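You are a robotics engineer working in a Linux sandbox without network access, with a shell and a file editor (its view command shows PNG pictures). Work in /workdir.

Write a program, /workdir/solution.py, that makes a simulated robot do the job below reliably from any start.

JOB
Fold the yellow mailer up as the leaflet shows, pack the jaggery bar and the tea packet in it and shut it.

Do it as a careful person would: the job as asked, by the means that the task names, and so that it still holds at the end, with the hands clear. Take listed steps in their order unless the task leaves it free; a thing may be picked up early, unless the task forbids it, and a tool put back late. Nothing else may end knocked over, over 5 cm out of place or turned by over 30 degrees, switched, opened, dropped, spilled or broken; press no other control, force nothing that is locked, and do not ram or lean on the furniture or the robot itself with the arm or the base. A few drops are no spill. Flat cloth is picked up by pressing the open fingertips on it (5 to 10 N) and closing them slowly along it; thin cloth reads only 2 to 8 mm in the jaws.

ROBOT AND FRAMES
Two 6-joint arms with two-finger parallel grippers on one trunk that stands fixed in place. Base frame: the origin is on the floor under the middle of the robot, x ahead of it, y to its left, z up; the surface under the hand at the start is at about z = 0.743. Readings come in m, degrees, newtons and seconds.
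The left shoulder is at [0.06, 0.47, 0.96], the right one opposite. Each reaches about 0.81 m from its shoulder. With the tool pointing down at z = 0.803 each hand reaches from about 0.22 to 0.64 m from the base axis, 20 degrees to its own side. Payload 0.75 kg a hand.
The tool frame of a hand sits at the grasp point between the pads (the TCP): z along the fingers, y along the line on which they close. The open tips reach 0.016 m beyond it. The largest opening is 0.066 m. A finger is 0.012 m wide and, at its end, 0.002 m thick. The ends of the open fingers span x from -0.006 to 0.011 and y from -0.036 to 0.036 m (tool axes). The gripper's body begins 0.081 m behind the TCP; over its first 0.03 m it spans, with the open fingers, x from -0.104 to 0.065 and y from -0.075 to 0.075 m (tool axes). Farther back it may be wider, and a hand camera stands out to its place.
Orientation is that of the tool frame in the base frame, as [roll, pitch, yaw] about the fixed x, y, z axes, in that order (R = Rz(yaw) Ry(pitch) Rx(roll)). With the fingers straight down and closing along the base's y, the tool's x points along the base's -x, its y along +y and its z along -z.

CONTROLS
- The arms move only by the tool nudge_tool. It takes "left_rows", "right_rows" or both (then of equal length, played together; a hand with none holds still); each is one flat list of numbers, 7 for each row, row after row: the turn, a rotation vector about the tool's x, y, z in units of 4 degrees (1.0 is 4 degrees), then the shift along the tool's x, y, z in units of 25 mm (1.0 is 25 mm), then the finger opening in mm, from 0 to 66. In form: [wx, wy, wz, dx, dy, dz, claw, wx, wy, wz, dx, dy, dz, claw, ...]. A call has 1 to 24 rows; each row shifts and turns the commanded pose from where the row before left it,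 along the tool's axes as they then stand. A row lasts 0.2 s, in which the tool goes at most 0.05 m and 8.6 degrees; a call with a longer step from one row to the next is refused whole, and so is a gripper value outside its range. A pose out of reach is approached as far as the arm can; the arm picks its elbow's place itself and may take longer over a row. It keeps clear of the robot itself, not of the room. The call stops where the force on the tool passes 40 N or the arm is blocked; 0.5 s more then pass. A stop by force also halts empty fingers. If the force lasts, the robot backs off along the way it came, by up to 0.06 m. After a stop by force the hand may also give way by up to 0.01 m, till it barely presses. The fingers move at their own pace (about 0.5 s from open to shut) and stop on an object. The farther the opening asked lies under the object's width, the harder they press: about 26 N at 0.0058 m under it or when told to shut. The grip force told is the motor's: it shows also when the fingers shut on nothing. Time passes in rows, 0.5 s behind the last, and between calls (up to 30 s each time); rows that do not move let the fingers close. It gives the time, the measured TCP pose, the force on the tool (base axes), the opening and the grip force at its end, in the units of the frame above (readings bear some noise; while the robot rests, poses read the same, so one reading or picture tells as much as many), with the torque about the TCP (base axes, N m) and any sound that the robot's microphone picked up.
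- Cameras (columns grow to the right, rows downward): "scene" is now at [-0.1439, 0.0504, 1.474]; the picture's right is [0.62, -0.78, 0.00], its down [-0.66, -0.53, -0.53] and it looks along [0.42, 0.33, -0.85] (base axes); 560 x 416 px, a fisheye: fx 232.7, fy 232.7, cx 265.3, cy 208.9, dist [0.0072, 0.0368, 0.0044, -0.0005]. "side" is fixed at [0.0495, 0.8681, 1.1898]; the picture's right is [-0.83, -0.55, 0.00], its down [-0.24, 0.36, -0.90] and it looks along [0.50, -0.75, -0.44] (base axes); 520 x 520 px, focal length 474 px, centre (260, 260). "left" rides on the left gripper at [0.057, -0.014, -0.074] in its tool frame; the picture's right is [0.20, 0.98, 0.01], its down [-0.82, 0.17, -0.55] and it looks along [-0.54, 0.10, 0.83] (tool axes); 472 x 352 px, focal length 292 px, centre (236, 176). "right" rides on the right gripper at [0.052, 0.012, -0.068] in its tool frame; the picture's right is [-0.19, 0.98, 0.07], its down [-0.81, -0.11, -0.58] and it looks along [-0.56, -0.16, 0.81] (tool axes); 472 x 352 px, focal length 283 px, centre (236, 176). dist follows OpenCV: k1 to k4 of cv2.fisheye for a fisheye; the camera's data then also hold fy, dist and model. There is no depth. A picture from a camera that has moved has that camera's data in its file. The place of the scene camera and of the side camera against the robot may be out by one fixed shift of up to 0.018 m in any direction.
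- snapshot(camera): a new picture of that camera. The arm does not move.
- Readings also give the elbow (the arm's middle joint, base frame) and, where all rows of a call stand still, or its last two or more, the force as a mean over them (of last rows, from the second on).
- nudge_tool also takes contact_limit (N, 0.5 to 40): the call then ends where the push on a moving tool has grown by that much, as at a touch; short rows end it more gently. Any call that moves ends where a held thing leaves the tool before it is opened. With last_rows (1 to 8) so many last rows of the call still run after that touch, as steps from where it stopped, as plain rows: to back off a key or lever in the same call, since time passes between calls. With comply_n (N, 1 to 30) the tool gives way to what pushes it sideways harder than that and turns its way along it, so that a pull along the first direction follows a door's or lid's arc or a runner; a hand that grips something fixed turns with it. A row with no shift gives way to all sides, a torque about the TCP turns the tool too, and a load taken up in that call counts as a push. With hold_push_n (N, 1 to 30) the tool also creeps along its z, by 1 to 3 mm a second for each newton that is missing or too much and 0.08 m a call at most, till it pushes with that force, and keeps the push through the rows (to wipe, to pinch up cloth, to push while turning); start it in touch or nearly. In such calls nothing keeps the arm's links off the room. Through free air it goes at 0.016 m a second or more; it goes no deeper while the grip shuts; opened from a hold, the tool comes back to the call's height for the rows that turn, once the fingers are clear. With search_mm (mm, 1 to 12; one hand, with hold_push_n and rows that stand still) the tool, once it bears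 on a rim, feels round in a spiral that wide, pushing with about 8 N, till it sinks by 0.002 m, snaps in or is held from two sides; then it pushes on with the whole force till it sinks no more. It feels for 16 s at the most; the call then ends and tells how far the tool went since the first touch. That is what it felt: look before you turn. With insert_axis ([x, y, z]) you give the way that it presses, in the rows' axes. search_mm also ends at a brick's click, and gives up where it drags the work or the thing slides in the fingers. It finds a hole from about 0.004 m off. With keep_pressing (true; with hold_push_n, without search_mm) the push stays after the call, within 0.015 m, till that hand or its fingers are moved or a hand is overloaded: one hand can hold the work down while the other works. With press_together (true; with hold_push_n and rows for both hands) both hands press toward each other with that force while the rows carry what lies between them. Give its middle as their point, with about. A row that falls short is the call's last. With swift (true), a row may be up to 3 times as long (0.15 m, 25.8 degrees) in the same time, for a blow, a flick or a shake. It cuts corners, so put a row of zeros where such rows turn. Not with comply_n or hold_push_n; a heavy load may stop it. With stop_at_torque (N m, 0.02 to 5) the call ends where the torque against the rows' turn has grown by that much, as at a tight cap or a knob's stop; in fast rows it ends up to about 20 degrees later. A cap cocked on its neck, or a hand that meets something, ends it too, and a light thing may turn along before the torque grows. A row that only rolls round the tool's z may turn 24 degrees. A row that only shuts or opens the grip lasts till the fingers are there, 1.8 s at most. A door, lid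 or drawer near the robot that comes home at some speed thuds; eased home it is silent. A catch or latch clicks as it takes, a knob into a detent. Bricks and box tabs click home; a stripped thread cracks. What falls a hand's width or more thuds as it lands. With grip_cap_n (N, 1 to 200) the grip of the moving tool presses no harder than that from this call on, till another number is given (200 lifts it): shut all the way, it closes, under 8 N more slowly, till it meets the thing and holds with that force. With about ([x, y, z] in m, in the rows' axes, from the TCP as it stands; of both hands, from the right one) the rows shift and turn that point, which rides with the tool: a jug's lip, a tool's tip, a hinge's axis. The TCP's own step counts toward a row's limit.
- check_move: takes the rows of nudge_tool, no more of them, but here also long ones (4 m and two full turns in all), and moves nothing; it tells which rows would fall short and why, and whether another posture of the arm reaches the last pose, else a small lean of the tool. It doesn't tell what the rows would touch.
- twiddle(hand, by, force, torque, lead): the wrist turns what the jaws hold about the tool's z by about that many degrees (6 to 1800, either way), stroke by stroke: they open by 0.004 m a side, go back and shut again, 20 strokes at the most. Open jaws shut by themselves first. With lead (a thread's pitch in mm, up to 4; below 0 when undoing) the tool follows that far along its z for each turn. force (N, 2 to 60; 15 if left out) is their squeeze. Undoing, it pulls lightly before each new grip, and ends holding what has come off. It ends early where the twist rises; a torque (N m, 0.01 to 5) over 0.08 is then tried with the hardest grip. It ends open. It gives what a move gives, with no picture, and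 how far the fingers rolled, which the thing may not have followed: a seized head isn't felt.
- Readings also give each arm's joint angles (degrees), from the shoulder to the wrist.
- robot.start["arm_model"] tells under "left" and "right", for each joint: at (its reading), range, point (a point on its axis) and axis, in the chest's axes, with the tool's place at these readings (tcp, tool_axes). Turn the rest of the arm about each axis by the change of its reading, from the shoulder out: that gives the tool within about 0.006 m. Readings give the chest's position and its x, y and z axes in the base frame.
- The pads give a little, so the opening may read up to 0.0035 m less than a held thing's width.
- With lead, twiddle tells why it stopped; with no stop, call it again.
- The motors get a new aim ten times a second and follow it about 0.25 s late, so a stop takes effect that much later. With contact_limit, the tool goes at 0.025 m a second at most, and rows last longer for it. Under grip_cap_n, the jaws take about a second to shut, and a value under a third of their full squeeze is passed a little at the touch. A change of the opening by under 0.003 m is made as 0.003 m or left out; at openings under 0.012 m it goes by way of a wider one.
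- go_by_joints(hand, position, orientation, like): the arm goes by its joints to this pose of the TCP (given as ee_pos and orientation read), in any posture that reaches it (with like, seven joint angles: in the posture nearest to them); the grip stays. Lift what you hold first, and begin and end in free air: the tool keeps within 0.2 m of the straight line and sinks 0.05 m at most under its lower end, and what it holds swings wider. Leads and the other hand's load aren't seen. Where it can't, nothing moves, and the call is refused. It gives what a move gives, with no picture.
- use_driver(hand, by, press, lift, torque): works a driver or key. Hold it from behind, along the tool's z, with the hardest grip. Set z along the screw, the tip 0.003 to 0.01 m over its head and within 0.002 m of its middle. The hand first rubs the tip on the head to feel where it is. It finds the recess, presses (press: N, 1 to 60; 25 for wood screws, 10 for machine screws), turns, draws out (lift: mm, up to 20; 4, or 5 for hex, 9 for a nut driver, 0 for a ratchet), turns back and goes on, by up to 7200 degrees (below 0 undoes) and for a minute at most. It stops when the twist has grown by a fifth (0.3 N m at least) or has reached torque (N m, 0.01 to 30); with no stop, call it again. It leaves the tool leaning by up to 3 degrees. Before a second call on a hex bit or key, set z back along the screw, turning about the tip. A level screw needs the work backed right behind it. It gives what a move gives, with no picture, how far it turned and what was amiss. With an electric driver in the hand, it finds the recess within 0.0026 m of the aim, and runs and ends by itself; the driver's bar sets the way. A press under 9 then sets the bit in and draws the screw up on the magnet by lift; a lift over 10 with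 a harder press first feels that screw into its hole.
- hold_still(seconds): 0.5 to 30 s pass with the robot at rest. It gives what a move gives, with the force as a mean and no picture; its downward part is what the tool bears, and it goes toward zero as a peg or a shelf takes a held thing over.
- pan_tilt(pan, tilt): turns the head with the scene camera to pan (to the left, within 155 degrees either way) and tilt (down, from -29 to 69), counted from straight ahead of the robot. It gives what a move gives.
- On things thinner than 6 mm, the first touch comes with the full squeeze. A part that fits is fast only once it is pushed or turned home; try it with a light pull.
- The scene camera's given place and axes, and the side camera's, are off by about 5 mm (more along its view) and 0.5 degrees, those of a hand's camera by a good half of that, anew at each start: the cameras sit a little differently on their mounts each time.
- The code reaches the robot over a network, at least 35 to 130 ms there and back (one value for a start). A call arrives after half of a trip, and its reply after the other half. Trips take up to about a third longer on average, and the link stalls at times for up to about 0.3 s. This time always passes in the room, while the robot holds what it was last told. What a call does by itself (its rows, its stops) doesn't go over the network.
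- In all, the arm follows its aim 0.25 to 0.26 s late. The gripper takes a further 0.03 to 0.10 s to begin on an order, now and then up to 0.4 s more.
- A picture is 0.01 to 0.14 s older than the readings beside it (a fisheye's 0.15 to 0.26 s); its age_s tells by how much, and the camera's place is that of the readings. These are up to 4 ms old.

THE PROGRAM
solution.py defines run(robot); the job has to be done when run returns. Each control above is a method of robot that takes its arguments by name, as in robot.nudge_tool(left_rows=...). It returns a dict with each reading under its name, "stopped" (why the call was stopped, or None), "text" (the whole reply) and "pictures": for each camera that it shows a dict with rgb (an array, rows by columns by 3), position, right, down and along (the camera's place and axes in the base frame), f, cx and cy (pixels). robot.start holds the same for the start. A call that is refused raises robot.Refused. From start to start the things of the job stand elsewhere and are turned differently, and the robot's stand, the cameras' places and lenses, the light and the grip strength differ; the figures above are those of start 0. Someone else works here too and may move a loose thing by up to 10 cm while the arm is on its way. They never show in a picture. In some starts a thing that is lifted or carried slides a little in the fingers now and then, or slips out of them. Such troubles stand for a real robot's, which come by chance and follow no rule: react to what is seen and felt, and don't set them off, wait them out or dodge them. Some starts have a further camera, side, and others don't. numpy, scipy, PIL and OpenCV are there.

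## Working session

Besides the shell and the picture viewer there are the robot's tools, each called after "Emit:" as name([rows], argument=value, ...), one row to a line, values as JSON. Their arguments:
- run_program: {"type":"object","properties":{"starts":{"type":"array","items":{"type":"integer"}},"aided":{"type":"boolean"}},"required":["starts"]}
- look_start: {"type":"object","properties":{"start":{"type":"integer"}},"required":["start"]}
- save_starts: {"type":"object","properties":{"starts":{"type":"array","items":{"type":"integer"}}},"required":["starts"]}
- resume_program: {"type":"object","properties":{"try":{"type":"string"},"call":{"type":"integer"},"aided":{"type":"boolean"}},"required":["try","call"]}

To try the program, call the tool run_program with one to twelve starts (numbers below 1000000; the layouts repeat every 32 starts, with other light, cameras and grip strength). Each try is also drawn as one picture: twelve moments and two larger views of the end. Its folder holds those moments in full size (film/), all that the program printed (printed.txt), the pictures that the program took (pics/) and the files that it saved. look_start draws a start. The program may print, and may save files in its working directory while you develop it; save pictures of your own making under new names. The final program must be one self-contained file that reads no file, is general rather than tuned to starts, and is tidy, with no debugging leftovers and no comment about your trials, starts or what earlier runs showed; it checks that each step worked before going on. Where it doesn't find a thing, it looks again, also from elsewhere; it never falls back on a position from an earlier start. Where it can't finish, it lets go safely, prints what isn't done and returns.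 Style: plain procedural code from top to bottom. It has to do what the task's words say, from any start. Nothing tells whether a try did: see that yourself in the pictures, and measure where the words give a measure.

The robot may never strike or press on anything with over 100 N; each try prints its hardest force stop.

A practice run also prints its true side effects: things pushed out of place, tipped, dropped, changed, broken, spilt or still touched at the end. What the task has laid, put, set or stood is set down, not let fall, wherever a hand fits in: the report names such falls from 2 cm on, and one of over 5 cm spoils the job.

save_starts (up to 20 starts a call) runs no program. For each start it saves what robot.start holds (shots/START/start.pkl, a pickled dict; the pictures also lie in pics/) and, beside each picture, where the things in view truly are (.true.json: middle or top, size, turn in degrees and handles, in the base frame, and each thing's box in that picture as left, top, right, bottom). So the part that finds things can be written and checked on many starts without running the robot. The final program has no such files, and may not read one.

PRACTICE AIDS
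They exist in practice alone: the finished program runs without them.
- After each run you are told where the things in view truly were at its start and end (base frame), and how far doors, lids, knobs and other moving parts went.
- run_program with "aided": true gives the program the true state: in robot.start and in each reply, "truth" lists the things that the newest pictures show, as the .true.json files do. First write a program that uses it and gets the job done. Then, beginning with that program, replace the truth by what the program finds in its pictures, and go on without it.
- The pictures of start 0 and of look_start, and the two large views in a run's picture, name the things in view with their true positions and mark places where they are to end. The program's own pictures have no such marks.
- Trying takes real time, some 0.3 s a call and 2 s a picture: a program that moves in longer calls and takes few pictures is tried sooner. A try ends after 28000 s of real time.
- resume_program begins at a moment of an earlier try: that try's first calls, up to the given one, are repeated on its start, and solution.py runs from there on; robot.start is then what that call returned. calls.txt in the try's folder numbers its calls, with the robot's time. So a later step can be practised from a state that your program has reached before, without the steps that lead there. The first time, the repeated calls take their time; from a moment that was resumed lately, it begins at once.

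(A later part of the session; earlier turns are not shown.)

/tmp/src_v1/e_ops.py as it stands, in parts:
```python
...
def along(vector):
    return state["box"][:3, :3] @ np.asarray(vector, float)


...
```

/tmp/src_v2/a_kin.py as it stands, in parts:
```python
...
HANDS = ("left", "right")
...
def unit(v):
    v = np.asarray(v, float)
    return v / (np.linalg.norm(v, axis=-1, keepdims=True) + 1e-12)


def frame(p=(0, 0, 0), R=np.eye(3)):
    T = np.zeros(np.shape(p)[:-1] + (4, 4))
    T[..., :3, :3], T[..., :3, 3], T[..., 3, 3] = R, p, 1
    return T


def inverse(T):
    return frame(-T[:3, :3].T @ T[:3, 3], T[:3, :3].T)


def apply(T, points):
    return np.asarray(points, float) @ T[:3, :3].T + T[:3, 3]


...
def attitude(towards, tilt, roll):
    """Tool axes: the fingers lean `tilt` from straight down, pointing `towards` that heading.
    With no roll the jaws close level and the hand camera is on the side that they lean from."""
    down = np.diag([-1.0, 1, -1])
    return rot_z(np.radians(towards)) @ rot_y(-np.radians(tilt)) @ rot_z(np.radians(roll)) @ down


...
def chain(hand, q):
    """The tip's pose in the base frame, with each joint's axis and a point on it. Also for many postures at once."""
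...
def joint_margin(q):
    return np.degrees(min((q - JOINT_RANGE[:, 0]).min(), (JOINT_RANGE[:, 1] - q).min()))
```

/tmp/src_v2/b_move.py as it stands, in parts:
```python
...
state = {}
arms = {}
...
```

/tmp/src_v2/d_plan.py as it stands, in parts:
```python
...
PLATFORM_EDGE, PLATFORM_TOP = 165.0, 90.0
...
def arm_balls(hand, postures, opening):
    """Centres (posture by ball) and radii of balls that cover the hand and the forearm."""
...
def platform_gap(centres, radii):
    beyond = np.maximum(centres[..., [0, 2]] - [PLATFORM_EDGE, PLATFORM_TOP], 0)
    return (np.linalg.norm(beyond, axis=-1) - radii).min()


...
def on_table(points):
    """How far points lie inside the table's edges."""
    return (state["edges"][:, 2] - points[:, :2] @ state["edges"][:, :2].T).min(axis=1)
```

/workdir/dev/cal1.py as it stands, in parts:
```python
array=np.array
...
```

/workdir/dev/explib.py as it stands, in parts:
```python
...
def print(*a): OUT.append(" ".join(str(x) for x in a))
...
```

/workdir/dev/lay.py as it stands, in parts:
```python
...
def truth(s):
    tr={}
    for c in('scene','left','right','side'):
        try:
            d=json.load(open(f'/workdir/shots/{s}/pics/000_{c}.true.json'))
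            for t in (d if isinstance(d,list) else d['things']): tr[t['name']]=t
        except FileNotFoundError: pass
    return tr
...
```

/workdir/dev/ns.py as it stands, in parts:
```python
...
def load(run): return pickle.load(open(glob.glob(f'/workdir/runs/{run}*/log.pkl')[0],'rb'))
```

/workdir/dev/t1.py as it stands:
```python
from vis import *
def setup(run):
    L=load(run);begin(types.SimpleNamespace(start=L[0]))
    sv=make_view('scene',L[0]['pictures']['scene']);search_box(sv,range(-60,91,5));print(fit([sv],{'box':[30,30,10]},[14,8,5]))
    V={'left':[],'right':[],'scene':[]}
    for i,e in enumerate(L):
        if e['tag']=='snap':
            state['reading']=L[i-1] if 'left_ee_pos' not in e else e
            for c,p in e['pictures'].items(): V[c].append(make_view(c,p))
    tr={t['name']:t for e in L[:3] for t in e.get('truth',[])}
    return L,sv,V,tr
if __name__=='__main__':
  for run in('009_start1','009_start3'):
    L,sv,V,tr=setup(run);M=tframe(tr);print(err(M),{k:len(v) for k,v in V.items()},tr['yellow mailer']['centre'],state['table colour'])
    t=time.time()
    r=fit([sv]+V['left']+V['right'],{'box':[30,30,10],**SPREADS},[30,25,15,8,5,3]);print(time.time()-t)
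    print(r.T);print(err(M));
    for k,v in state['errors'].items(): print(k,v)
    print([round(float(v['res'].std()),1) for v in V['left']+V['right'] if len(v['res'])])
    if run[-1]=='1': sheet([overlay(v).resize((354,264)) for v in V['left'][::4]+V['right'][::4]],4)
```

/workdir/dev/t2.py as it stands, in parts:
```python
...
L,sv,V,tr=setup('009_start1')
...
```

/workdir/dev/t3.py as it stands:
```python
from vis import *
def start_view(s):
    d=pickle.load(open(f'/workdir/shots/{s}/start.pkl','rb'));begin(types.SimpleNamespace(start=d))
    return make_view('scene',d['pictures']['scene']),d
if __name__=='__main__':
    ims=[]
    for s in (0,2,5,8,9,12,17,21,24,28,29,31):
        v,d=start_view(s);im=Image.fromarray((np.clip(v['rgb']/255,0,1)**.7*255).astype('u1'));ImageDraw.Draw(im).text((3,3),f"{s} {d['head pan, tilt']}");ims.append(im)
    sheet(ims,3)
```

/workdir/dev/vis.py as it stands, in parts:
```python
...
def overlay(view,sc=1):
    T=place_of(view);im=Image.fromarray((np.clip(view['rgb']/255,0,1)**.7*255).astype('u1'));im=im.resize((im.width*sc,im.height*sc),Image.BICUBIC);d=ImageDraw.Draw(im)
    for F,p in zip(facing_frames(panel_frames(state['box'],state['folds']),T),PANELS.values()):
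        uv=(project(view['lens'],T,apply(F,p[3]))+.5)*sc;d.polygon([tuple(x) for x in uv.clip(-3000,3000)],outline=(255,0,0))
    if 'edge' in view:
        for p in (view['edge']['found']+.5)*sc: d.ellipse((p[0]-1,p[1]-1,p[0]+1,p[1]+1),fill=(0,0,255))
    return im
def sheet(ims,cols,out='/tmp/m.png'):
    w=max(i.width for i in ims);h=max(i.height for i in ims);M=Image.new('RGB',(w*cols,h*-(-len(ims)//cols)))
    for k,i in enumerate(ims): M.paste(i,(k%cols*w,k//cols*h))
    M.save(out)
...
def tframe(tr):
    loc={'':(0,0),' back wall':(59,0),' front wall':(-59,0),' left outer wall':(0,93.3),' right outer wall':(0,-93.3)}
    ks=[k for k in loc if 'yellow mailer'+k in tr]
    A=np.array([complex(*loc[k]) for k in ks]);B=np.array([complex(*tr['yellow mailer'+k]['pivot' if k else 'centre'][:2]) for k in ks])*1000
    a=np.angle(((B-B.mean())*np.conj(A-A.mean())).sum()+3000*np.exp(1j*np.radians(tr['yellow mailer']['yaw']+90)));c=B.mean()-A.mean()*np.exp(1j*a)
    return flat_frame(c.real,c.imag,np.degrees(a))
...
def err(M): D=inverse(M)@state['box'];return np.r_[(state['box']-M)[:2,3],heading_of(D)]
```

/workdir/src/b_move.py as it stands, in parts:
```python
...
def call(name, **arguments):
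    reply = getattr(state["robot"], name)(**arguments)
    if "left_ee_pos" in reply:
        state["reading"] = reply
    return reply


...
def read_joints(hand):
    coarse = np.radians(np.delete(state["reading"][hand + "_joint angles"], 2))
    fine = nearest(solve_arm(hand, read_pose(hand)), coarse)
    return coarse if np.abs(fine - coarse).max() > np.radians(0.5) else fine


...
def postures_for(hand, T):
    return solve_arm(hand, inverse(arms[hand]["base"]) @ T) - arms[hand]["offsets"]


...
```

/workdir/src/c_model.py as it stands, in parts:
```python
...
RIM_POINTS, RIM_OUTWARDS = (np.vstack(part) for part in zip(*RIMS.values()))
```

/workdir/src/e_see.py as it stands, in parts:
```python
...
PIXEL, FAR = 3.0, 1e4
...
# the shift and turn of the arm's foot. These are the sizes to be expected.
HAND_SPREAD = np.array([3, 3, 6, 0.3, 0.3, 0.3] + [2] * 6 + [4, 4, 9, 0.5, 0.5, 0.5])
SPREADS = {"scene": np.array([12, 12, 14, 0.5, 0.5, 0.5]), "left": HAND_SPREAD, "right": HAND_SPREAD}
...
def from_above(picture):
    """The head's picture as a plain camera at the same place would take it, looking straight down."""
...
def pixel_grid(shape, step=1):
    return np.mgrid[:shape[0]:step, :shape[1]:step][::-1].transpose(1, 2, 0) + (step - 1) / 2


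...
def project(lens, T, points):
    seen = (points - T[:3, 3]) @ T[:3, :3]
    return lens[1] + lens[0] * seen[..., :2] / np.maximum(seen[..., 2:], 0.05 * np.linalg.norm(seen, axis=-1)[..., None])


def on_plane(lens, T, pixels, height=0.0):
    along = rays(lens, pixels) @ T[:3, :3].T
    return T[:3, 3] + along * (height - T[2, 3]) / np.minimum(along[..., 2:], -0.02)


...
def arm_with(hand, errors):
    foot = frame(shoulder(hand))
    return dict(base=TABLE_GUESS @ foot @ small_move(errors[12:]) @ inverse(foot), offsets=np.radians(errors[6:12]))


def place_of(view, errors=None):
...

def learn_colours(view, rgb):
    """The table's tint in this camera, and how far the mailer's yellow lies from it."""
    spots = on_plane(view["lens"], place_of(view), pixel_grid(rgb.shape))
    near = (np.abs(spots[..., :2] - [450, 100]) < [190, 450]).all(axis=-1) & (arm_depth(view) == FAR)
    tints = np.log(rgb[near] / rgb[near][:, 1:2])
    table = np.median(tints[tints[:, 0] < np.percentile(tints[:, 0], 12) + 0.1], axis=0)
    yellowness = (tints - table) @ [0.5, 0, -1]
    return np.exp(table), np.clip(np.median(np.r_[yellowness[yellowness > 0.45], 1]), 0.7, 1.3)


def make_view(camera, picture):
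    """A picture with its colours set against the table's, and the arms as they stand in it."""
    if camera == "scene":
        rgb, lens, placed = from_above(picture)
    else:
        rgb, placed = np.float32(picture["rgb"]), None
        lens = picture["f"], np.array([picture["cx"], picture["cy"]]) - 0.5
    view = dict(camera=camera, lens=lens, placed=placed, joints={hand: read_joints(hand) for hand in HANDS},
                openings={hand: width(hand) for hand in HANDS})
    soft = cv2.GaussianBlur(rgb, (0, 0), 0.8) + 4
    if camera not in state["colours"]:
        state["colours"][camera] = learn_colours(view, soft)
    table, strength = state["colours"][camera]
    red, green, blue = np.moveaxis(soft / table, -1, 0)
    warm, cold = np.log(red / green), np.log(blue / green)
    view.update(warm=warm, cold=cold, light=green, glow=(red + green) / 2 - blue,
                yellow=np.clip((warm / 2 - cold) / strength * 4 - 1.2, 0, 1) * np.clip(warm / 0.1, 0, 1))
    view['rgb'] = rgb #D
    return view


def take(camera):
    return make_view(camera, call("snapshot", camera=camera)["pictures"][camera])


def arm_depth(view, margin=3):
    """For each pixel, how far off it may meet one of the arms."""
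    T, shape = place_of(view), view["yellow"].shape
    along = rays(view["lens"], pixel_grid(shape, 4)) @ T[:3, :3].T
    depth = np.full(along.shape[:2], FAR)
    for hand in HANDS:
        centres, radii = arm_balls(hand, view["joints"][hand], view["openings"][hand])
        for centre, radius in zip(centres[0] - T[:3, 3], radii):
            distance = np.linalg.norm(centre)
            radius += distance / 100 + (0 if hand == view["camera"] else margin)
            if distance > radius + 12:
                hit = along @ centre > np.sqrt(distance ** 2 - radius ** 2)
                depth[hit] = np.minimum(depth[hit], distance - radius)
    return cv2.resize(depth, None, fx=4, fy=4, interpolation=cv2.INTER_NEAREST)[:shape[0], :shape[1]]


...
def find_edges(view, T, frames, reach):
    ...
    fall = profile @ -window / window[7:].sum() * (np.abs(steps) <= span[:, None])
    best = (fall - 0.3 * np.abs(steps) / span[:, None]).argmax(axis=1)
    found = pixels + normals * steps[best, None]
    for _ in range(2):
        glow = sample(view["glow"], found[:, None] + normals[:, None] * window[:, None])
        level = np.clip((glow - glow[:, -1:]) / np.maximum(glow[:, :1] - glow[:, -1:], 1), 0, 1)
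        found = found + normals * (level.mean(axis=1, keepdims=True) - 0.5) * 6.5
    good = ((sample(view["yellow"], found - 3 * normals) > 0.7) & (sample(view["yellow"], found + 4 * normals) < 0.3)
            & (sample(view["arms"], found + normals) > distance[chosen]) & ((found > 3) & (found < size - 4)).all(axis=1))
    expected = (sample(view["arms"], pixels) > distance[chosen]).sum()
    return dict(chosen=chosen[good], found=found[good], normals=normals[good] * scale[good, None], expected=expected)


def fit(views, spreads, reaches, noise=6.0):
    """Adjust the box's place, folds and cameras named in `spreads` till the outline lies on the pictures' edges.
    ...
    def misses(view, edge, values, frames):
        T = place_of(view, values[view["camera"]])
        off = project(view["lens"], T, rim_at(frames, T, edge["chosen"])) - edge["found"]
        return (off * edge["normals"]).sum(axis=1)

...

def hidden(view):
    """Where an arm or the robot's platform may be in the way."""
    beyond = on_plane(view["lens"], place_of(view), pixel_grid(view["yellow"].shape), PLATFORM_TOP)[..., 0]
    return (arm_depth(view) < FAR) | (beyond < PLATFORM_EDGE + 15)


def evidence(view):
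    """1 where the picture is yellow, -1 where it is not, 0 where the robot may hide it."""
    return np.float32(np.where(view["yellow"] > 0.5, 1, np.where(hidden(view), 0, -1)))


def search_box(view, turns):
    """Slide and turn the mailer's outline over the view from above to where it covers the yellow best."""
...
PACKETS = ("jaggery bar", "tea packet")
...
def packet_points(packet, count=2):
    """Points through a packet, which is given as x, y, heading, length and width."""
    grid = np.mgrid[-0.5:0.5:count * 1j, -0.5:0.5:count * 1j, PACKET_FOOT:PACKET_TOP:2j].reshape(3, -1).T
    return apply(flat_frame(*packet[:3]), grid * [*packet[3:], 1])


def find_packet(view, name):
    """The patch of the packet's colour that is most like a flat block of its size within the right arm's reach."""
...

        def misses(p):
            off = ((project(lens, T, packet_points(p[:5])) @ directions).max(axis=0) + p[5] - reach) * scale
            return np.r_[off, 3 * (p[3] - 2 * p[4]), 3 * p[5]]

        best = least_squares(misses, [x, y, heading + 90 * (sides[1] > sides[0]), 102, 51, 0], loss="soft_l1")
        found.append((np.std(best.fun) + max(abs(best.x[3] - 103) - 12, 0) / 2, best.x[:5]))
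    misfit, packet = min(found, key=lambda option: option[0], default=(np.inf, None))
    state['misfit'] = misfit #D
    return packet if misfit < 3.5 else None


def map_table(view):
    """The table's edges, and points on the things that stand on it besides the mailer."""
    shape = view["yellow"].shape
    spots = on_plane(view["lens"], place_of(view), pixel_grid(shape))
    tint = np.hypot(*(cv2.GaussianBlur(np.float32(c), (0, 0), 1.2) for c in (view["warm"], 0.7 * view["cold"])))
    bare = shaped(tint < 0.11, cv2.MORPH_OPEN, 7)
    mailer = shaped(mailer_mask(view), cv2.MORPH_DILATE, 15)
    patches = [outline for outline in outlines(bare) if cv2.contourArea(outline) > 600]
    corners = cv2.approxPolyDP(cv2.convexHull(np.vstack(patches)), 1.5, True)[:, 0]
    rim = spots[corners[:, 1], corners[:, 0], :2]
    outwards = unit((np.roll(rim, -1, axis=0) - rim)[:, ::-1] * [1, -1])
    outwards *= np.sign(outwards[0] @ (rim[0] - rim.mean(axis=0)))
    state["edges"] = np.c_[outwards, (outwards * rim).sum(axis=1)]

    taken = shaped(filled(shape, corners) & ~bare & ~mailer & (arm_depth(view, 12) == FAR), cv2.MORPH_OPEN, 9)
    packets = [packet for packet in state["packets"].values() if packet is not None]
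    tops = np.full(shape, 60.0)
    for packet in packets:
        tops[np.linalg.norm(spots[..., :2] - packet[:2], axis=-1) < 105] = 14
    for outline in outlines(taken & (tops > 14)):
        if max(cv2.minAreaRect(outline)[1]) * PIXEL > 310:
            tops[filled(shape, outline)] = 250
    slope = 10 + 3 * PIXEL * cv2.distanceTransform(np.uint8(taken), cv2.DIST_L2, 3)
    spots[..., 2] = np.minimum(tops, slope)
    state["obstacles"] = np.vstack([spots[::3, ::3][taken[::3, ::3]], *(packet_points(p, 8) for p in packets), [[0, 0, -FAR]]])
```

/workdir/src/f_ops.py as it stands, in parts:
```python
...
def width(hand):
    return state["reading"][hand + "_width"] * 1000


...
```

View /tmp/m.png

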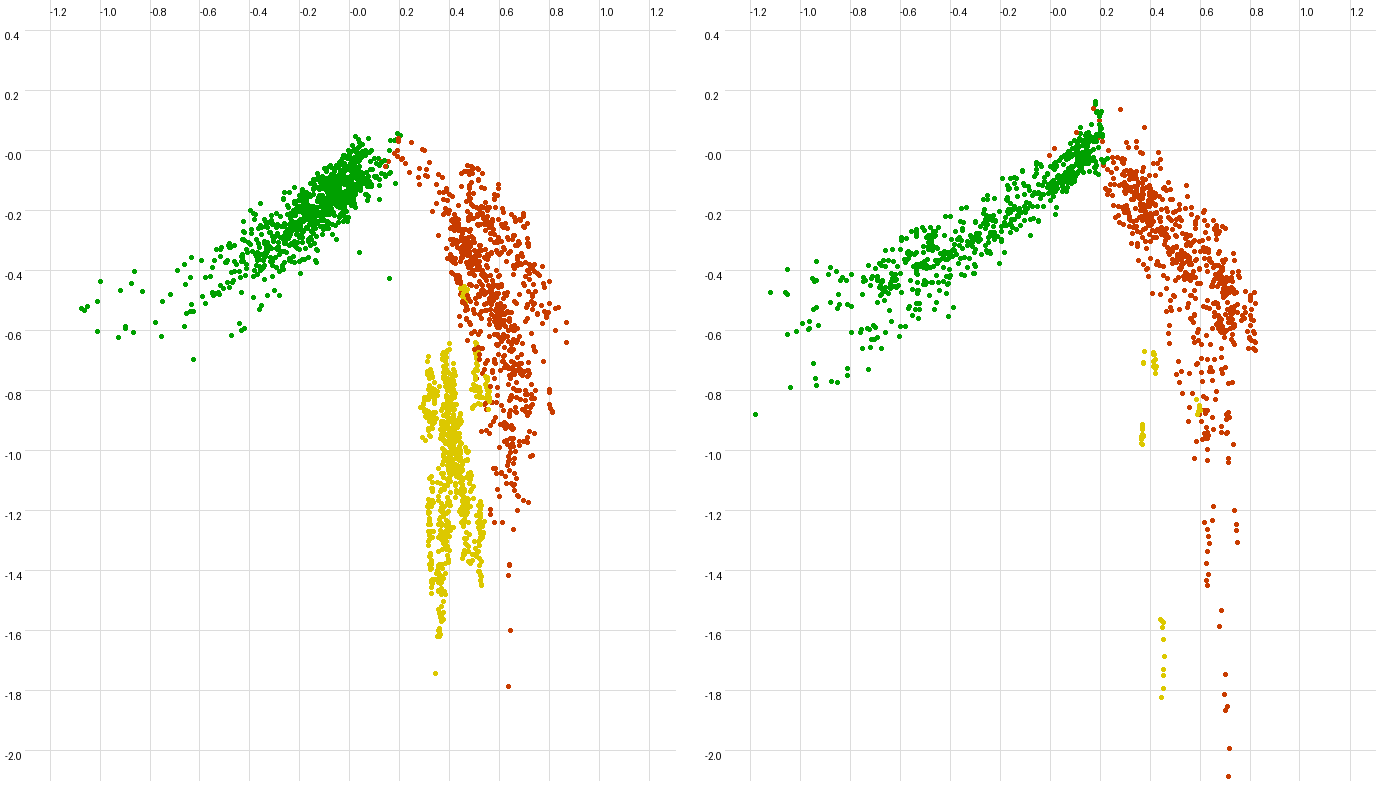

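```bash
cd /workdir; sed -i 's/view\["yellow"\]\.shape/view["shape"]/g; s/view = dict(camera=camera, lens=lens, placed=placed, joints=/view = dict(camera=camera, lens=lens, placed=placed, shape=rgb.shape[:2],\n                joints=/' src/e_see.py
cd dev; sed -i "s/table colour/colours/" t1.py t2.py; cat > t4.py <<'E'
from t3 import *
ims=[]
for s in range(32):
    v,d=start_view(s);tr=truth(s);search_box(v,range(-180,180,6));r=fit([v],{'box':[30,30,10]},[14,8,5]);e=err(tframe(tr))
    o=[];state['packets']={}
    for n in PACKETS:
        p=state['packets'][n]=find_packet(v,n);t=tr[n]
        o.append(f"{state['misfit']:.1f} "+('-' if p is None else str(np.r_[p[:2]-np.array(t['centre'][:2])*1000-e[:2],(p[2]-t['yaw']+90)%180-90,p[3]-t['size'][0]*1000].round().astype(int))))
    map_table(v);print(s,round(r[0,0],2),e.round().astype(int),round(state['colours']['scene'][1],2),*o,len(state['obstacles']))
    if s in(0,2,5,8,9,12,17,21,24,28,29,31):
        im=overlay(v);D=ImageDraw.Draw(im);P=state['obstacles']
        for p,z in zip(project(v['lens'],place_of(v),P*[1,1,0]),P[:,2]): D.point(tuple(p),fill=(255,0,0) if z>61 else (0,255,255) if z>25 else (255,0,255))
        g=pixel_grid((300,450));m=on_table(on_plane(v['lens'],place_of(v),g).reshape(-1,3));[D.point(tuple(p),fill='white') for p in g.reshape(-1,2)[np.abs(m)<2]]
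        ims.append(im)
sheet(ims,3)
E
python3 - < t4.py | sed 's/  */ /g'
```

```text
0 0.54 [-9 6 0] 1.05 4.7 - 2.9 [ -1 7 1 -12] 1141
1 0.84 [-3 -3 0] 1.3 3.0 [-2 1 -3 -8] 2.9 [-1 -1 -2 -7] 1303
2 0.68 [-10 6 0] 1.3 2.1 [ 1 3 2 -9] 3.8 - 1472
3 0.84 [ 2 10 1] 0.92 3.3 [ 1 2 -1 -7] 3.8 - 1323
4 0.71 [ 0 -10 0] 0.99 3.2 [ -4 9 -2 -15] 3.5 [ -2 8 -5 -10] 703
5 0.42 [ 2 -4 -1] 1.06 8.6 - 2.7 [ -9 6 0 -13] 1222
6 0.61 [-1 10 0] 1.06 1.8 [ 0 -3 -1 -7] 2.4 [ 4 -4 1 -2] 1145
7 0.73 [ 9 -5 0] 1.3 5.6 - 2.9 [ 0 2 3 -13] 933
8 0.87 [11 -2 0] 0.9 1.6 [ 2 2 -2 -7] 1.5 [ 2 2 -1 -1] 1281
9 0.95 [8 0 0] 1.3 2.2 [ 0 2 -1 -9] 2.0 [-1 2 0 -8] 1966
10 0.28 [-14 -6 -1] 0.88 2.6 [ 4 13 3 -14] 2.1 [ 5 10 3 -12] 1347
11 0.41 [-24 7 0] 1.16 3.2 [-4 11 1 -8] 3.1 [-6 12 1 -8] 1141
12 0.92 [1 1 0] 1.25 7.6 - 3.2 [ 0 6 -2 -4] 635
13 0.31 [-17 6 -1] 1.08 3.3 [ 0 10 0 -10] 2.7 [ 0 9 -3 -5] 1527
14 0.7 [ 3 -1 0] 1.3 2.4 [ 1 -1 -3 -14] 4.8 - 1338
15 0.74 [-17 4 0] 0.7 4.6 - 5.4 - 706
16 0.4 [-3 -2 0] 1.3 6.6 - 2.1 [ 3 7 1 -12] 1022
17 0.61 [-2 0 0] 1.3 6.0 - 1.2 [ -2 13 3 -11] 1559
18 0.68 [-2 -3 0] 0.97 3.2 [ 1 9 -2 -13] 2.6 [ 4 9 2 -9] 1593
19 0.52 [-15 9 0] 0.97 4.2 - 2.9 [-1 5 -2 -6] 1334
20 0.71 [-1 5 0] 1.3 2.2 [ 1 -4 4 -9] 3.3 [ 1 -4 2 -5] 911
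21 0.87 [9 2 0] 0.96 5.0 - 1.6 [-3 2 -3 -6] 1520
22 0.86 [ 6 -7 0] 1.06 5.8 - 2.8 [ 1 0 2 -2] 1117
23 0.64 [ -3 -12 0] 1.3 4.9 - 1.5 [ 4 3 -2 -8] 1480
24 0.72 [-11 -13 0] 0.9 4.5 - 1.9 [-1 4 1 -9] 886
25 0.75 [ 7 10 0] 1.01 2.1 [ -1 1 2 -13] 2.5 [ 5 2 3 -7] 1800
26 0.93 [-3 -6 0] 1.3 2.6 [ 1 1 -2 -5] 2.6 [ 3 3 -2 -3] 1421
27 0.81 [ 5 -5 0] 1.26 3.5 - 1.8 [ 2 -1 0 -4] 1057
28 0.71 [-7 9 0] 1.21 3.1 [-2 -1 3 -5] 2.4 [ -1 0 3 -13] 1345
29 0.49 [1 9 0] 1.21 3.6 - 6.1 - 1002
30 0.67 [ 2 -2 0] 1.28 2.2 [ 1 3 2 -8] 2.7 [ 2 6 2 -8] 1251
31 0.62 [-10 2 0] 1.3 4.3 - 2.8 [ 1 5 3 -6] 1236
```

```bash
cd /workdir; python3 - <<'E'
s=open('src/e_see.py').read()
old=s[s.index("        def misses(p):\n            off = ((project"):s.index("def map_table")]
new='''        def misses(p):
            core = packet_points(p - [0, 0, 0, 6 * scale, 6 * scale])
            return np.r_[(project(lens, T, core) @ directions).max(axis=0) + 3 - reach, (p[3] - 2 * p[4]) / scale] * scale

        best = least_squares(misses, [x, y, heading + 90 * (sides[1] > sides[0]), 102, 51], loss="soft_l1")
        found.append(((np.std(best.fun) + max(abs(best.x[3] - 104) - 13, 0) / 2) / (1.5 + scale), best.x))
    misfit, packet = min(found, key=lambda option: option[0], default=(np.inf, None))
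    state['misfit'] = misfit #D
    return packet if misfit < 1 else None


'''
open('src/e_see.py','w').write(s.replace(old,new))
E
cd dev; sed -i "s/{'box':\[30,30,10\]}/{'box':[30,30,10],'scene':SPREADS['scene']}/" t4.py; python3 - < t4.py | sed 's/  */ /g'
```

```text
0 0.98 [ 0 14 0] 1.05 0.6 [ 2 -3 0 -2] 0.3 [ 1 -1 1 3] 1198
1 0.83 [ 0 -3 0] 1.3 0.3 [-2 -1 -2 6] 0.4 [-1 -1 -2 5] 1298
2 0.7 [-5 7 0] 1.3 0.3 [0 0 2 1] 0.3 [ 1 -1 3 0] 1593
3 0.84 [ 2 10 1] 0.92 0.3 [ 2 1 -1 5] 0.5 [ 1 0 -4 1] 1451
4 0.97 [ 6 -7 0] 0.99 0.3 [-1 2 -2 2] 0.5 [ 0 0 -3 3] 671
5 0.85 [17 -6 0] 1.06 0.2 [ 0 1 -1 3] 0.2 [-2 -1 0 1] 1315
6 0.87 [-8 8 0] 1.06 0.2 [ 2 0 -1 3] 0.4 [ 4 -1 0 5] 1126
7 0.78 [ 5 -7 0] 1.3 0.3 [ 1 1 3 -2] 0.2 [ 2 2 3 -2] 1061
8 0.87 [14 0 0] 0.9 0.3 [ 1 0 -2 5] 0.2 [ 2 -1 0 6] 1249
9 0.97 [8 3 0] 1.3 0.2 [-1 1 -2 1] 0.2 [-1 0 -1 3] 1962
10 0.72 [7 0 0] 0.88 0.3 [0 1 2 0] 0.3 [ 1 1 3 -1] 1251
11 0.84 [-8 11 0] 1.16 0.5 [-3 1 2 6] 0.4 [-3 -1 1 3] 1086
12 1.0 [3 4 0] 1.25 0.3 [ 3 0 1 -3] 0.4 [ 1 3 -1 10] 751
13 0.7 [-3 6 0] 1.08 0.2 [-2 0 -1 5] 0.3 [-2 2 -3 9] 1446
14 0.76 [0 0 0] 1.3 0.3 [ 1 0 -3 -2] 0.2 [ 0 0 -1 -3] 1455
15 0.89 [-12 8 0] 0.7 0.3 [-1 3 -3 0] 0.3 [ 0 1 -3 -1] 961
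16 0.7 [12 -3 0] 1.3 0.3 [-2 0 3 -4] 0.2 [1 1 0 6] 1096
17 0.93 [6 4 0] 1.3 0.3 [ 0 1 -1 5] 0.2 [0 1 2 1] 1698
18 0.91 [2 4 0] 0.97 0.2 [ 0 3 -2 0] 0.3 [3 2 2 1] 1577
19 0.77 [-8 13 0] 0.97 0.3 [0 0 2 5] 0.4 [-1 1 -3 -3] 1448
20 0.99 [-7 3 0] 1.3 0.4 [1 0 4 0] 0.5 [2 1 2 1] 916
21 0.86 [12 3 0] 0.96 0.3 [-3 -1 3 2] 0.1 [-3 0 -2 3] 1646
22 0.86 [ 5 -7 0] 1.06 0.4 [ 0 -1 1 -1] 0.3 [2 0 2 1] 1248
23 0.82 [ 3 -9 0] 1.3 0.4 [ 2 0 -3 2] 0.2 [ 5 0 -2 3] 1613
24 0.86 [-4 -9 -1] 0.9 0.4 [-4 3 -2 1] 0.3 [-2 1 0 2] 1030
25 0.97 [-1 11 0] 1.01 0.2 [ 0 2 3 -2] 0.2 [5 2 3 4] 1800
26 0.93 [-6 -5 0] 1.3 0.3 [ 0 1 -1 8] 0.5 [ 2 3 -2 6] 1419
27 0.77 [ 8 -3 0] 1.26 0.4 [-1 -2 2 6] 0.2 [ 1 -3 0 8] 1169
28 0.79 [-10 6 0] 1.21 0.5 [-2 1 3 0] 0.4 [ 0 2 3 -1] 1352
29 0.63 [ 6 10 0] 1.21 0.4 [-2 0 -2 -1] 0.2 [-3 1 -1 -1] 1431
30 0.79 [10 0 0] 1.28 0.3 [ 1 -1 2 2] 0.3 [2 1 2 5] 1243
31 0.73 [-2 1 0] 1.3 0.2 [ 2 -1 0 2] 0.4 [1 0 2 5] 1328
```

View /tmp/m.png

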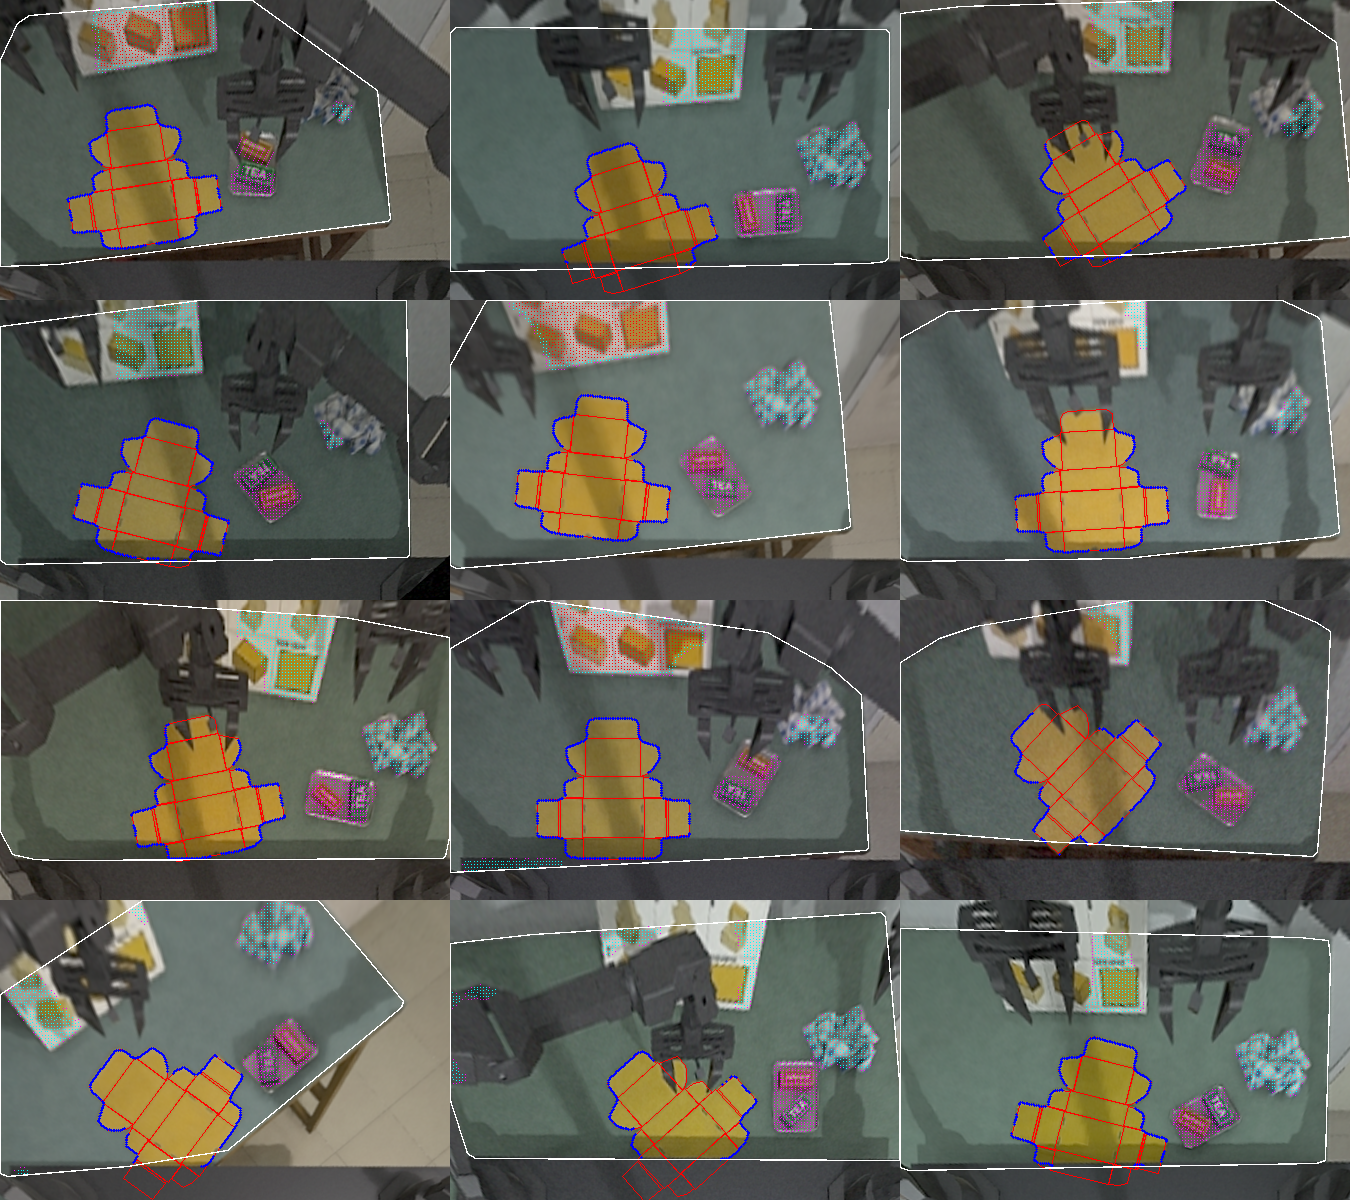

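```bash
cd /workdir; python3 - <<'E'
s=open('src/e_see.py').read()
s=s.replace(s[s.index('def hidden(view)'):s.index('def evidence')],'').replace('hidden(view)','robot_depth(view) < FAR').replace('arm_depth','robot_depth')
s=s.replace('"""For each pixel, how far off it may meet one of the arms."""','"""For each pixel, how far off it may meet one of the arms or the robot\'s platform."""')
s=s.replace('''    depth = np.full(along.shape[:2], FAR)
''','''    level = on_plane(view["lens"], T, pixel_grid(shape, 4), min(PLATFORM_TOP, T[2, 3] / 2))
    depth = np.where(level[..., 0] < PLATFORM_EDGE + 20, 0, FAR)
''').replace('view["arms"]','view["robot"]')
open('src/e_see.py','w').write(s)
E
cd dev; cat > t5.py <<'E'
from t1 import *
rng=np.random.default_rng(1)
W={h:[e['arms'][h]['q'] for r in('043','046','053') for e in load(r) if e and e['arms'][h]['goal'][2,3]<50 and e['arms'][h]['goal'][1,3]>-100][::3] for h in HANDS}
def tips(h):
    a=arm_with(h,state['errors'][h]);return (inverse(state['box'])@a['base']@chain(h,np.array(W[h])+a['offsets'])[0])[:,:3,3]
for run in('009_start1','009_start3'):
    L,sv,V,tr=setup(run);box0=state['box'];S={'box':[30,30,10],**SPREADS}
    fit([sv]+V['left']+V['right'],S,[30,25,15,8,5,3]);ref={h:tips(h) for h in HANDS};E=dict(state['errors'])
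    for k in range(10):
        state['box']=box0;state['errors']={c:E[c]+rng.normal(0,SPREADS[c])*(c!='scene')*1.2 for c in E}
        vs=[sv]+[V[h][i] for h in HANDS for i in rng.choice(24,10,replace=False)];e0=[np.abs(tips(h)-ref[h]).max() for h in HANDS]
        r=fit(vs,S,[60,60,50,40,30,20,12,8,5,3])
        print(np.round(e0),round(r[:,0].mean(),2),*[np.abs(tips(h)-ref[h]).max(0) for h in HANDS])
E
python3 - < t5.py
```

```text
[[   1. 1055.]]
[21. 54.] 0.88 [0.3 0.1 0.4] [0.1 0.1 0.3]
[32. 24.] 0.88 [0.5 1.  2.1] [0.6 0.4 0.3]
[22. 51.] 0.8 [0.5 0.4 0.5] [0.3 0.4 1.3]
[33. 30.] 0.74 [0.8 0.6 0.5] [0.4 1.3 0.6]
[20. 31.] 0.87 [0.5 0.3 0.4] [0.9 0.9 0.3]
[50. 39.] 0.77 [1.1 1.2 2. ] [0.3 0.7 0.7]
[26. 37.] 0.79 [1.1 0.3 0.3] [0.5 0.4 0.6]
[50. 56.] 0.78 [0.2 0.3 0.4] [0.3 0.7 0.2]
[38. 23.] 0.91 [0.1 0.4 0.2] [0.4 0.1 1. ]
[48. 47.] 0.76 [0.7 0.5 1.1] [0.6 0.3 0.9]
[[   1. 1085.]]
[27. 48.] 0.44 [1.  0.6 0. ] [0.4 0.5 0.3]
[56. 72.] 0.07 [6.2 3.3 0. ] [ 55.3  20.6 131.3]
[38. 45.] 0.43 [0.6 0.1 0. ] [0.2 0.7 1.7]
[57. 15.] 0.49 [0.9 0.9 0. ] [0.3 0.4 0.7]
[19. 43.] 0.4 [1.8 1.1 0. ] [0.7 0.8 0.4]
[41. 33.] 0.5 [0.8 0.2 0. ] [0.3 0.3 0.9]
[29. 26.] 0.47 [0.4 0.9 0. ] [0.5 0.4 0.3]
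[53. 48.] 0.47 [0.6 0.9 0. ] [0.6 0.9 1.3]
[42. 22.] 0.47 [0.8 0.1 0. ] [0.2 0.3 0.4]
[51. 72.] 0.07 [6.4 4.  0. ] [58.7 15.9 11.6]
```

```bash
cd /workdir; python3 - <<'E'
s=open('src/e_see.py').read()
a=s.index('def learn_colours');b=s.index('def robot_depth')
s=s[:a]+'''def make_view(camera, picture):
    """A picture as a plain camera takes it, and the arms as they stand in it."""
    if camera == "scene":
        rgb, lens, placed = from_above(picture)
    else:
        rgb, placed = np.float32(picture["rgb"]), None
        lens = picture["f"], np.array([picture["cx"], picture["cy"]]) - 0.5
    return dict(camera=camera, lens=lens, placed=placed, shape=rgb.shape[:2], rgb=cv2.GaussianBlur(rgb, (0, 0), 0.8) + 4,
                joints={hand: read_joints(hand) for hand in HANDS}, openings={hand: width(hand) for hand in HANDS})


def learn_colours(views):
    """The table's tint in one camera's views, and how far the mailer's yellow lies from it."""
    colours = []
    for view in views:
        spots = on_plane(view["lens"], place_of(view), pixel_grid(view["shape"]))
        colours.append(view["rgb"][(np.abs(spots[..., :2] - [450, 100]) < [190, 450]).all(axis=-1) & (robot_depth(view) == FAR)])
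    tints = np.log(np.vstack(colours))
    tints -= tints[:, 1:2]
    table = np.median(tints[tints[:, 0] < np.percentile(tints[:, 0], 12) + 0.1], axis=0)
    yellowness = (tints - table) @ [0.5, 0, -1]
    strength = np.clip(np.median(np.r_[yellowness[yellowness > 0.45], 1]), 0.7, 1.2)
    state["colours"][views[0]["camera"]] = np.exp(table), strength


def add_colours(view):
    table, strength = state["colours"][view["camera"]]
    red, green, blue = np.moveaxis(view["rgb"] / table, -1, 0)
    warm, cold = np.log(red / green), np.log(blue / green)
    view.update(warm=warm, cold=cold, glow=(red + green) / 2 - blue,
                yellow=np.clip((warm / 2 - cold) / strength * 4 - 1.2, 0, 1) * np.clip(warm / 0.1, 0, 1))
    return view


def take(camera):
    view = make_view(camera, call("snapshot", camera=camera)["pictures"][camera])
    return add_colours(view) if camera in state["colours"] else view


'''+s[b:]
s=s.replace('+ [2] * 6 +','+ [1.2, 0.8, 0.8, 3, 2.5, 3] +')
open('src/e_see.py','w').write(s)
s=open('dev/t1.py').read()
s=s.replace("sv=make_view('scene',L[0]['pictures']['scene']);","sv=make_view('scene',L[0]['pictures']['scene']);learn_colours([sv]);add_colours(sv);").replace("    tr={t['name']","    for h in HANDS: learn_colours(V[h]);[add_colours(v) for v in V[h]]\n    tr={t['name']")
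open('dev/t1.py','w').write(s)
s=open('dev/t3.py').read().replace("return make_view('scene',d['pictures']['scene']),d","v=make_view('scene',d['pictures']['scene']);learn_colours([v]);return add_colours(v),d");open('dev/t3.py','w').write(s)
E
cd dev; echo "    print(r[:,0],r[:,1],state['colours'])" >> t5.py; python3 - < t5.py
```

```text
[[   1. 1055.]]
[16. 46.] 0.87 [0.2 0.1 0.7] [0.6 1.  0.1]
[22. 27.] 0.9 [0.7 1.1 2. ] [0.3 0.4 0.6]
[21. 34.] 0.9 [0.4 0.2 0.6] [0.4 0.3 1.3]
[29. 21.] 0.83 [0.3 0.4 0.2] [0.5 0.8 0.3]
[16. 31.] 0.87 [0.5 0.2 0.5] [0.7 1.  0.7]
[33. 46.] 0.84 [0.6 0.4 0.4] [0.1 0.6 0.3]
[21. 27.] 0.83 [1.1 0.3 0.4] [0.2 0.4 0.5]
[39. 25.] 0.76 [0.5 0.1 0.5] [0.3 0.5 0.4]
[29. 20.] 0.92 [0.1 0.6 0.4] [0.5 0.1 0.9]
[30. 37.] 0.79 [0.2 0.6 0.4] [0.4 0.2 1.1]
[0.9 0.8 0.9 0.8 0.9 0.7 0.7 0.8 0.7 0.8 0.9 0.8 0.9 0.8 0.9 0.8 0.7 0.8 0.7 0.6 0.7] [1010.  815.  955.  155.  800.  550.  315.  590.  290.  470.  925.  310.  620.  585.  475.  195.  245.  935.  415.  295.  525.] {'scene': (array([0.9, 1. , 0.9], dtype=float32), np.float64(1.2)), 'left': (array([0.9, 1. , 0.8], dtype=float32), np.float64(1.2)), 'right': (array([0.9, 1. , 0.8], dtype=float32), np.float64(1.2))}
[[   1. 1085.]]
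[16. 37.] 0.87 [1.7 1.2 3.8] [0.5 0.1 0.3]
[38. 32.] 0.82 [1.4 0.7 1.8] [0.4 0.5 0.9]
[34. 32.] 0.87 [1.4 0.9 1.4] [0.3 0.6 1.6]
[32. 19.] 0.82 [2.6 1.2 2.9] [0.2 0.1 0.4]
[26. 36.] 0.88 [0.8 0.6 0.7] [0.7 0.6 0.2]
[23. 11.] 0.83 [0.5 0.7 1.4] [0.2 0.1 0.4]
[13. 28.] 0.86 [1.1 0.5 1.9] [0.3 0.1 0.2]
[36. 33.] 0.83 [1.7 1.4 3.6] [0.2 1.  0.4]
[27. 12.] 0.82 [0.9 1.2 0.9] [0.2 0.2 0.1]
[25. 52.] 0.83 [0.9 0.5 1.9] [0.4 0.3 0.8]
[1.  0.8 0.7 0.9 1.  0.9 1.  1.  1.  0.8 0.9 0.7 0.7 0.8 0.9 0.8 0.7 0.8 0.7 0.7 0.6] [1065.  245.  205.  325.  200.  415.  270.  480.  155.  550.  315.  430.  505.  480.  560.  610.  500.  540.  470.  405.  535.] {'scene': (array([0.8, 1. , 0.9], dtype=float32), np.float64(0.9163646697998047)), 'left': (array([0.8, 1. , 0.9], dtype=float32), np.float64(0.8382739424705505)), 'right': (array([0.8, 1. , 0.9], dtype=float32), np.float64(0.9032609462738037))}
```

```bash
cd /workdir/dev; cat > t6.py <<'E'
from t3 import *
import itertools
W={h:np.array([e['arms'][h]['q'] for r in('043','046','053') for e in load(r) if e and e['arms'][h]['goal'][2,3]<50 and e['arms'][h]['goal'][1,3]>-100][::5]) for h in HANDS}
def viewing_pose(hand,target,R,distance):
    eye=arms[hand]['mount'][:3,3];return frame(target-R@(eye-unit(eye)*distance),R)
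def options(hand,dist,low):
    things=cKDTree(state['obstacles']);o=[]
    for spot,tw,tl,rl in itertools.product(((0,0),(170,0),(20,170),(20,-170)),range(0,360,45),(5,35,65),range(0,360,90)):
        T=viewing_pose(hand,apply(state['box'],(*spot,0)),attitude(tw,tl,rl),dist);q=postures_for(hand,T)[0]
        if joint_margin(q)>10 and q[4]>.25 and (T@arms[hand]['mount'])[2,2]<-low:
            c,r=arm_balls(hand,q,66)
            if min((c[...,2]-r).min(),platform_gap(c,r),(things.query(c)[0]-r).min())>60: o.append(q)
    return np.array(o)
def jac(f): f0=f(np.zeros(18));return np.array([(f(e*HAND_SPREAD*.01)-f0).ravel()*100 for e in np.eye(18)]).T
def info(h,q):
    v=dict(camera=h,joints={h:q});P=apply(state['box'],RIM_POINTS[::2]);lens=(290,np.array([236,176]));T=place_of(v);px=project(lens,T,P)
    ok=(px>0).all(1)&(px<[472,352]).all(1)&((px[:,1]<100)|(abs(px[:,0]-236)<110))&(P[:,0]>200);J=jac(lambda e:project(lens,place_of(v,e),P[ok]));return J.T@J/4**2
def proxy(h,q):
    v=dict(camera=h,joints={h:q});J=jac(lambda e:place_of(v,e)[:3]*[200,200,200,1]);return J.T@J
for s in(1,0,28):
    v,d=start_view(s);search_box(v,range(-60,91,6));state['packets']={n:find_packet(v,n) for n in PACKETS};map_table(v)
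    for h in HANDS:
      for dist,low in((260,.6),(220,.5)):
        O=options(h,dist,low);out=[]
        for n in(8,12):
          for m in('far','D'):
            ch=[0]
            if m=='far':
                while len(ch)<n: ch.append(np.linalg.norm((O[:,None]-O[ch])*[2,2,2,1,1.5,.6],axis=2).min(1).argmax())
            else:
                H=np.array([proxy(h,q) for q in O])
                while len(ch)<n: ch.append(np.linalg.slogdet(np.eye(18)+H[ch].sum(0)+H)[1].argmax())
            C=np.linalg.inv(np.eye(18)+sum(info(h,O[i]) for i in ch))
            J=jac(lambda e:(arm_with(h,e)['base']@chain(h,W[h]+arm_with(h,e)['offsets'])[0])[:,:3,3]);out.append(f"{m}{n} "+' '.join('%.2f'%x for x in np.sqrt(np.einsum('ij,jk,ik->i',J,C,J).reshape(-1,3).mean(0))))
        print(s,h,dist,len(O),*out,sep=' | ')
E
python3 - < t6.py
```

```text
1 | left | 260 | 84 | far8 0.26 0.24 0.47 | D8 0.22 0.20 0.40 | far12 0.20 0.19 0.39 | D12 0.18 0.16 0.33
1 | left | 220 | 82 | far8 0.32 0.24 0.56 | D8 0.27 0.22 0.47 | far12 0.22 0.17 0.37 | D12 0.23 0.18 0.36
1 | right | 260 | 86 | far8 0.20 0.22 0.44 | D8 0.20 0.20 0.41 | far12 0.16 0.19 0.35 | D12 0.19 0.17 0.36
1 | right | 220 | 79 | far8 0.21 0.22 0.41 | D8 0.21 0.19 0.45 | far12 0.19 0.17 0.36 | D12 0.18 0.16 0.36
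0 | left | 260 | 173 | far8 0.24 0.16 0.42 | D8 0.27 0.17 0.34 | far12 0.20 0.13 0.37 | D12 0.18 0.12 0.28
0 | left | 220 | 158 | far8 0.28 0.19 0.50 | D8 0.23 0.16 0.50 | far12 0.19 0.13 0.39 | D12 0.20 0.12 0.41
0 | right | 260 | 4 | far8 0.49 1.05 1.43 | D8 0.43 0.94 1.26 | far12 0.47 1.02 1.39 | D12 0.37 0.81 1.13
0 | right | 220 | 3 | far8 0.70 1.39 1.72 | D8 0.63 1.18 1.45 | far12 0.69 1.38 1.71 | D12 0.59 1.06 1.32
28 | left | 260 | 143 | far8 0.30 0.25 0.45 | D8 0.27 0.21 0.35 | far12 0.19 0.17 0.32 | D12 0.20 0.14 0.28
28 | left | 220 | 117 | far8 0.32 0.19 0.54 | D8 0.26 0.17 0.51 | far12 0.23 0.15 0.43 | D12 0.18 0.13 0.38
28 | right | 260 | 12 | far8 0.23 0.35 0.47 | D8 0.22 0.40 0.41 | far12 0.16 0.25 0.34 | D12 0.19 0.34 0.33
28 | right | 220 | 6 | far8 0.29 0.41 0.49 | D8 0.28 0.37 0.46 | far12 0.28 0.40 0.47 | D12 0.23 0.30 0.38
```

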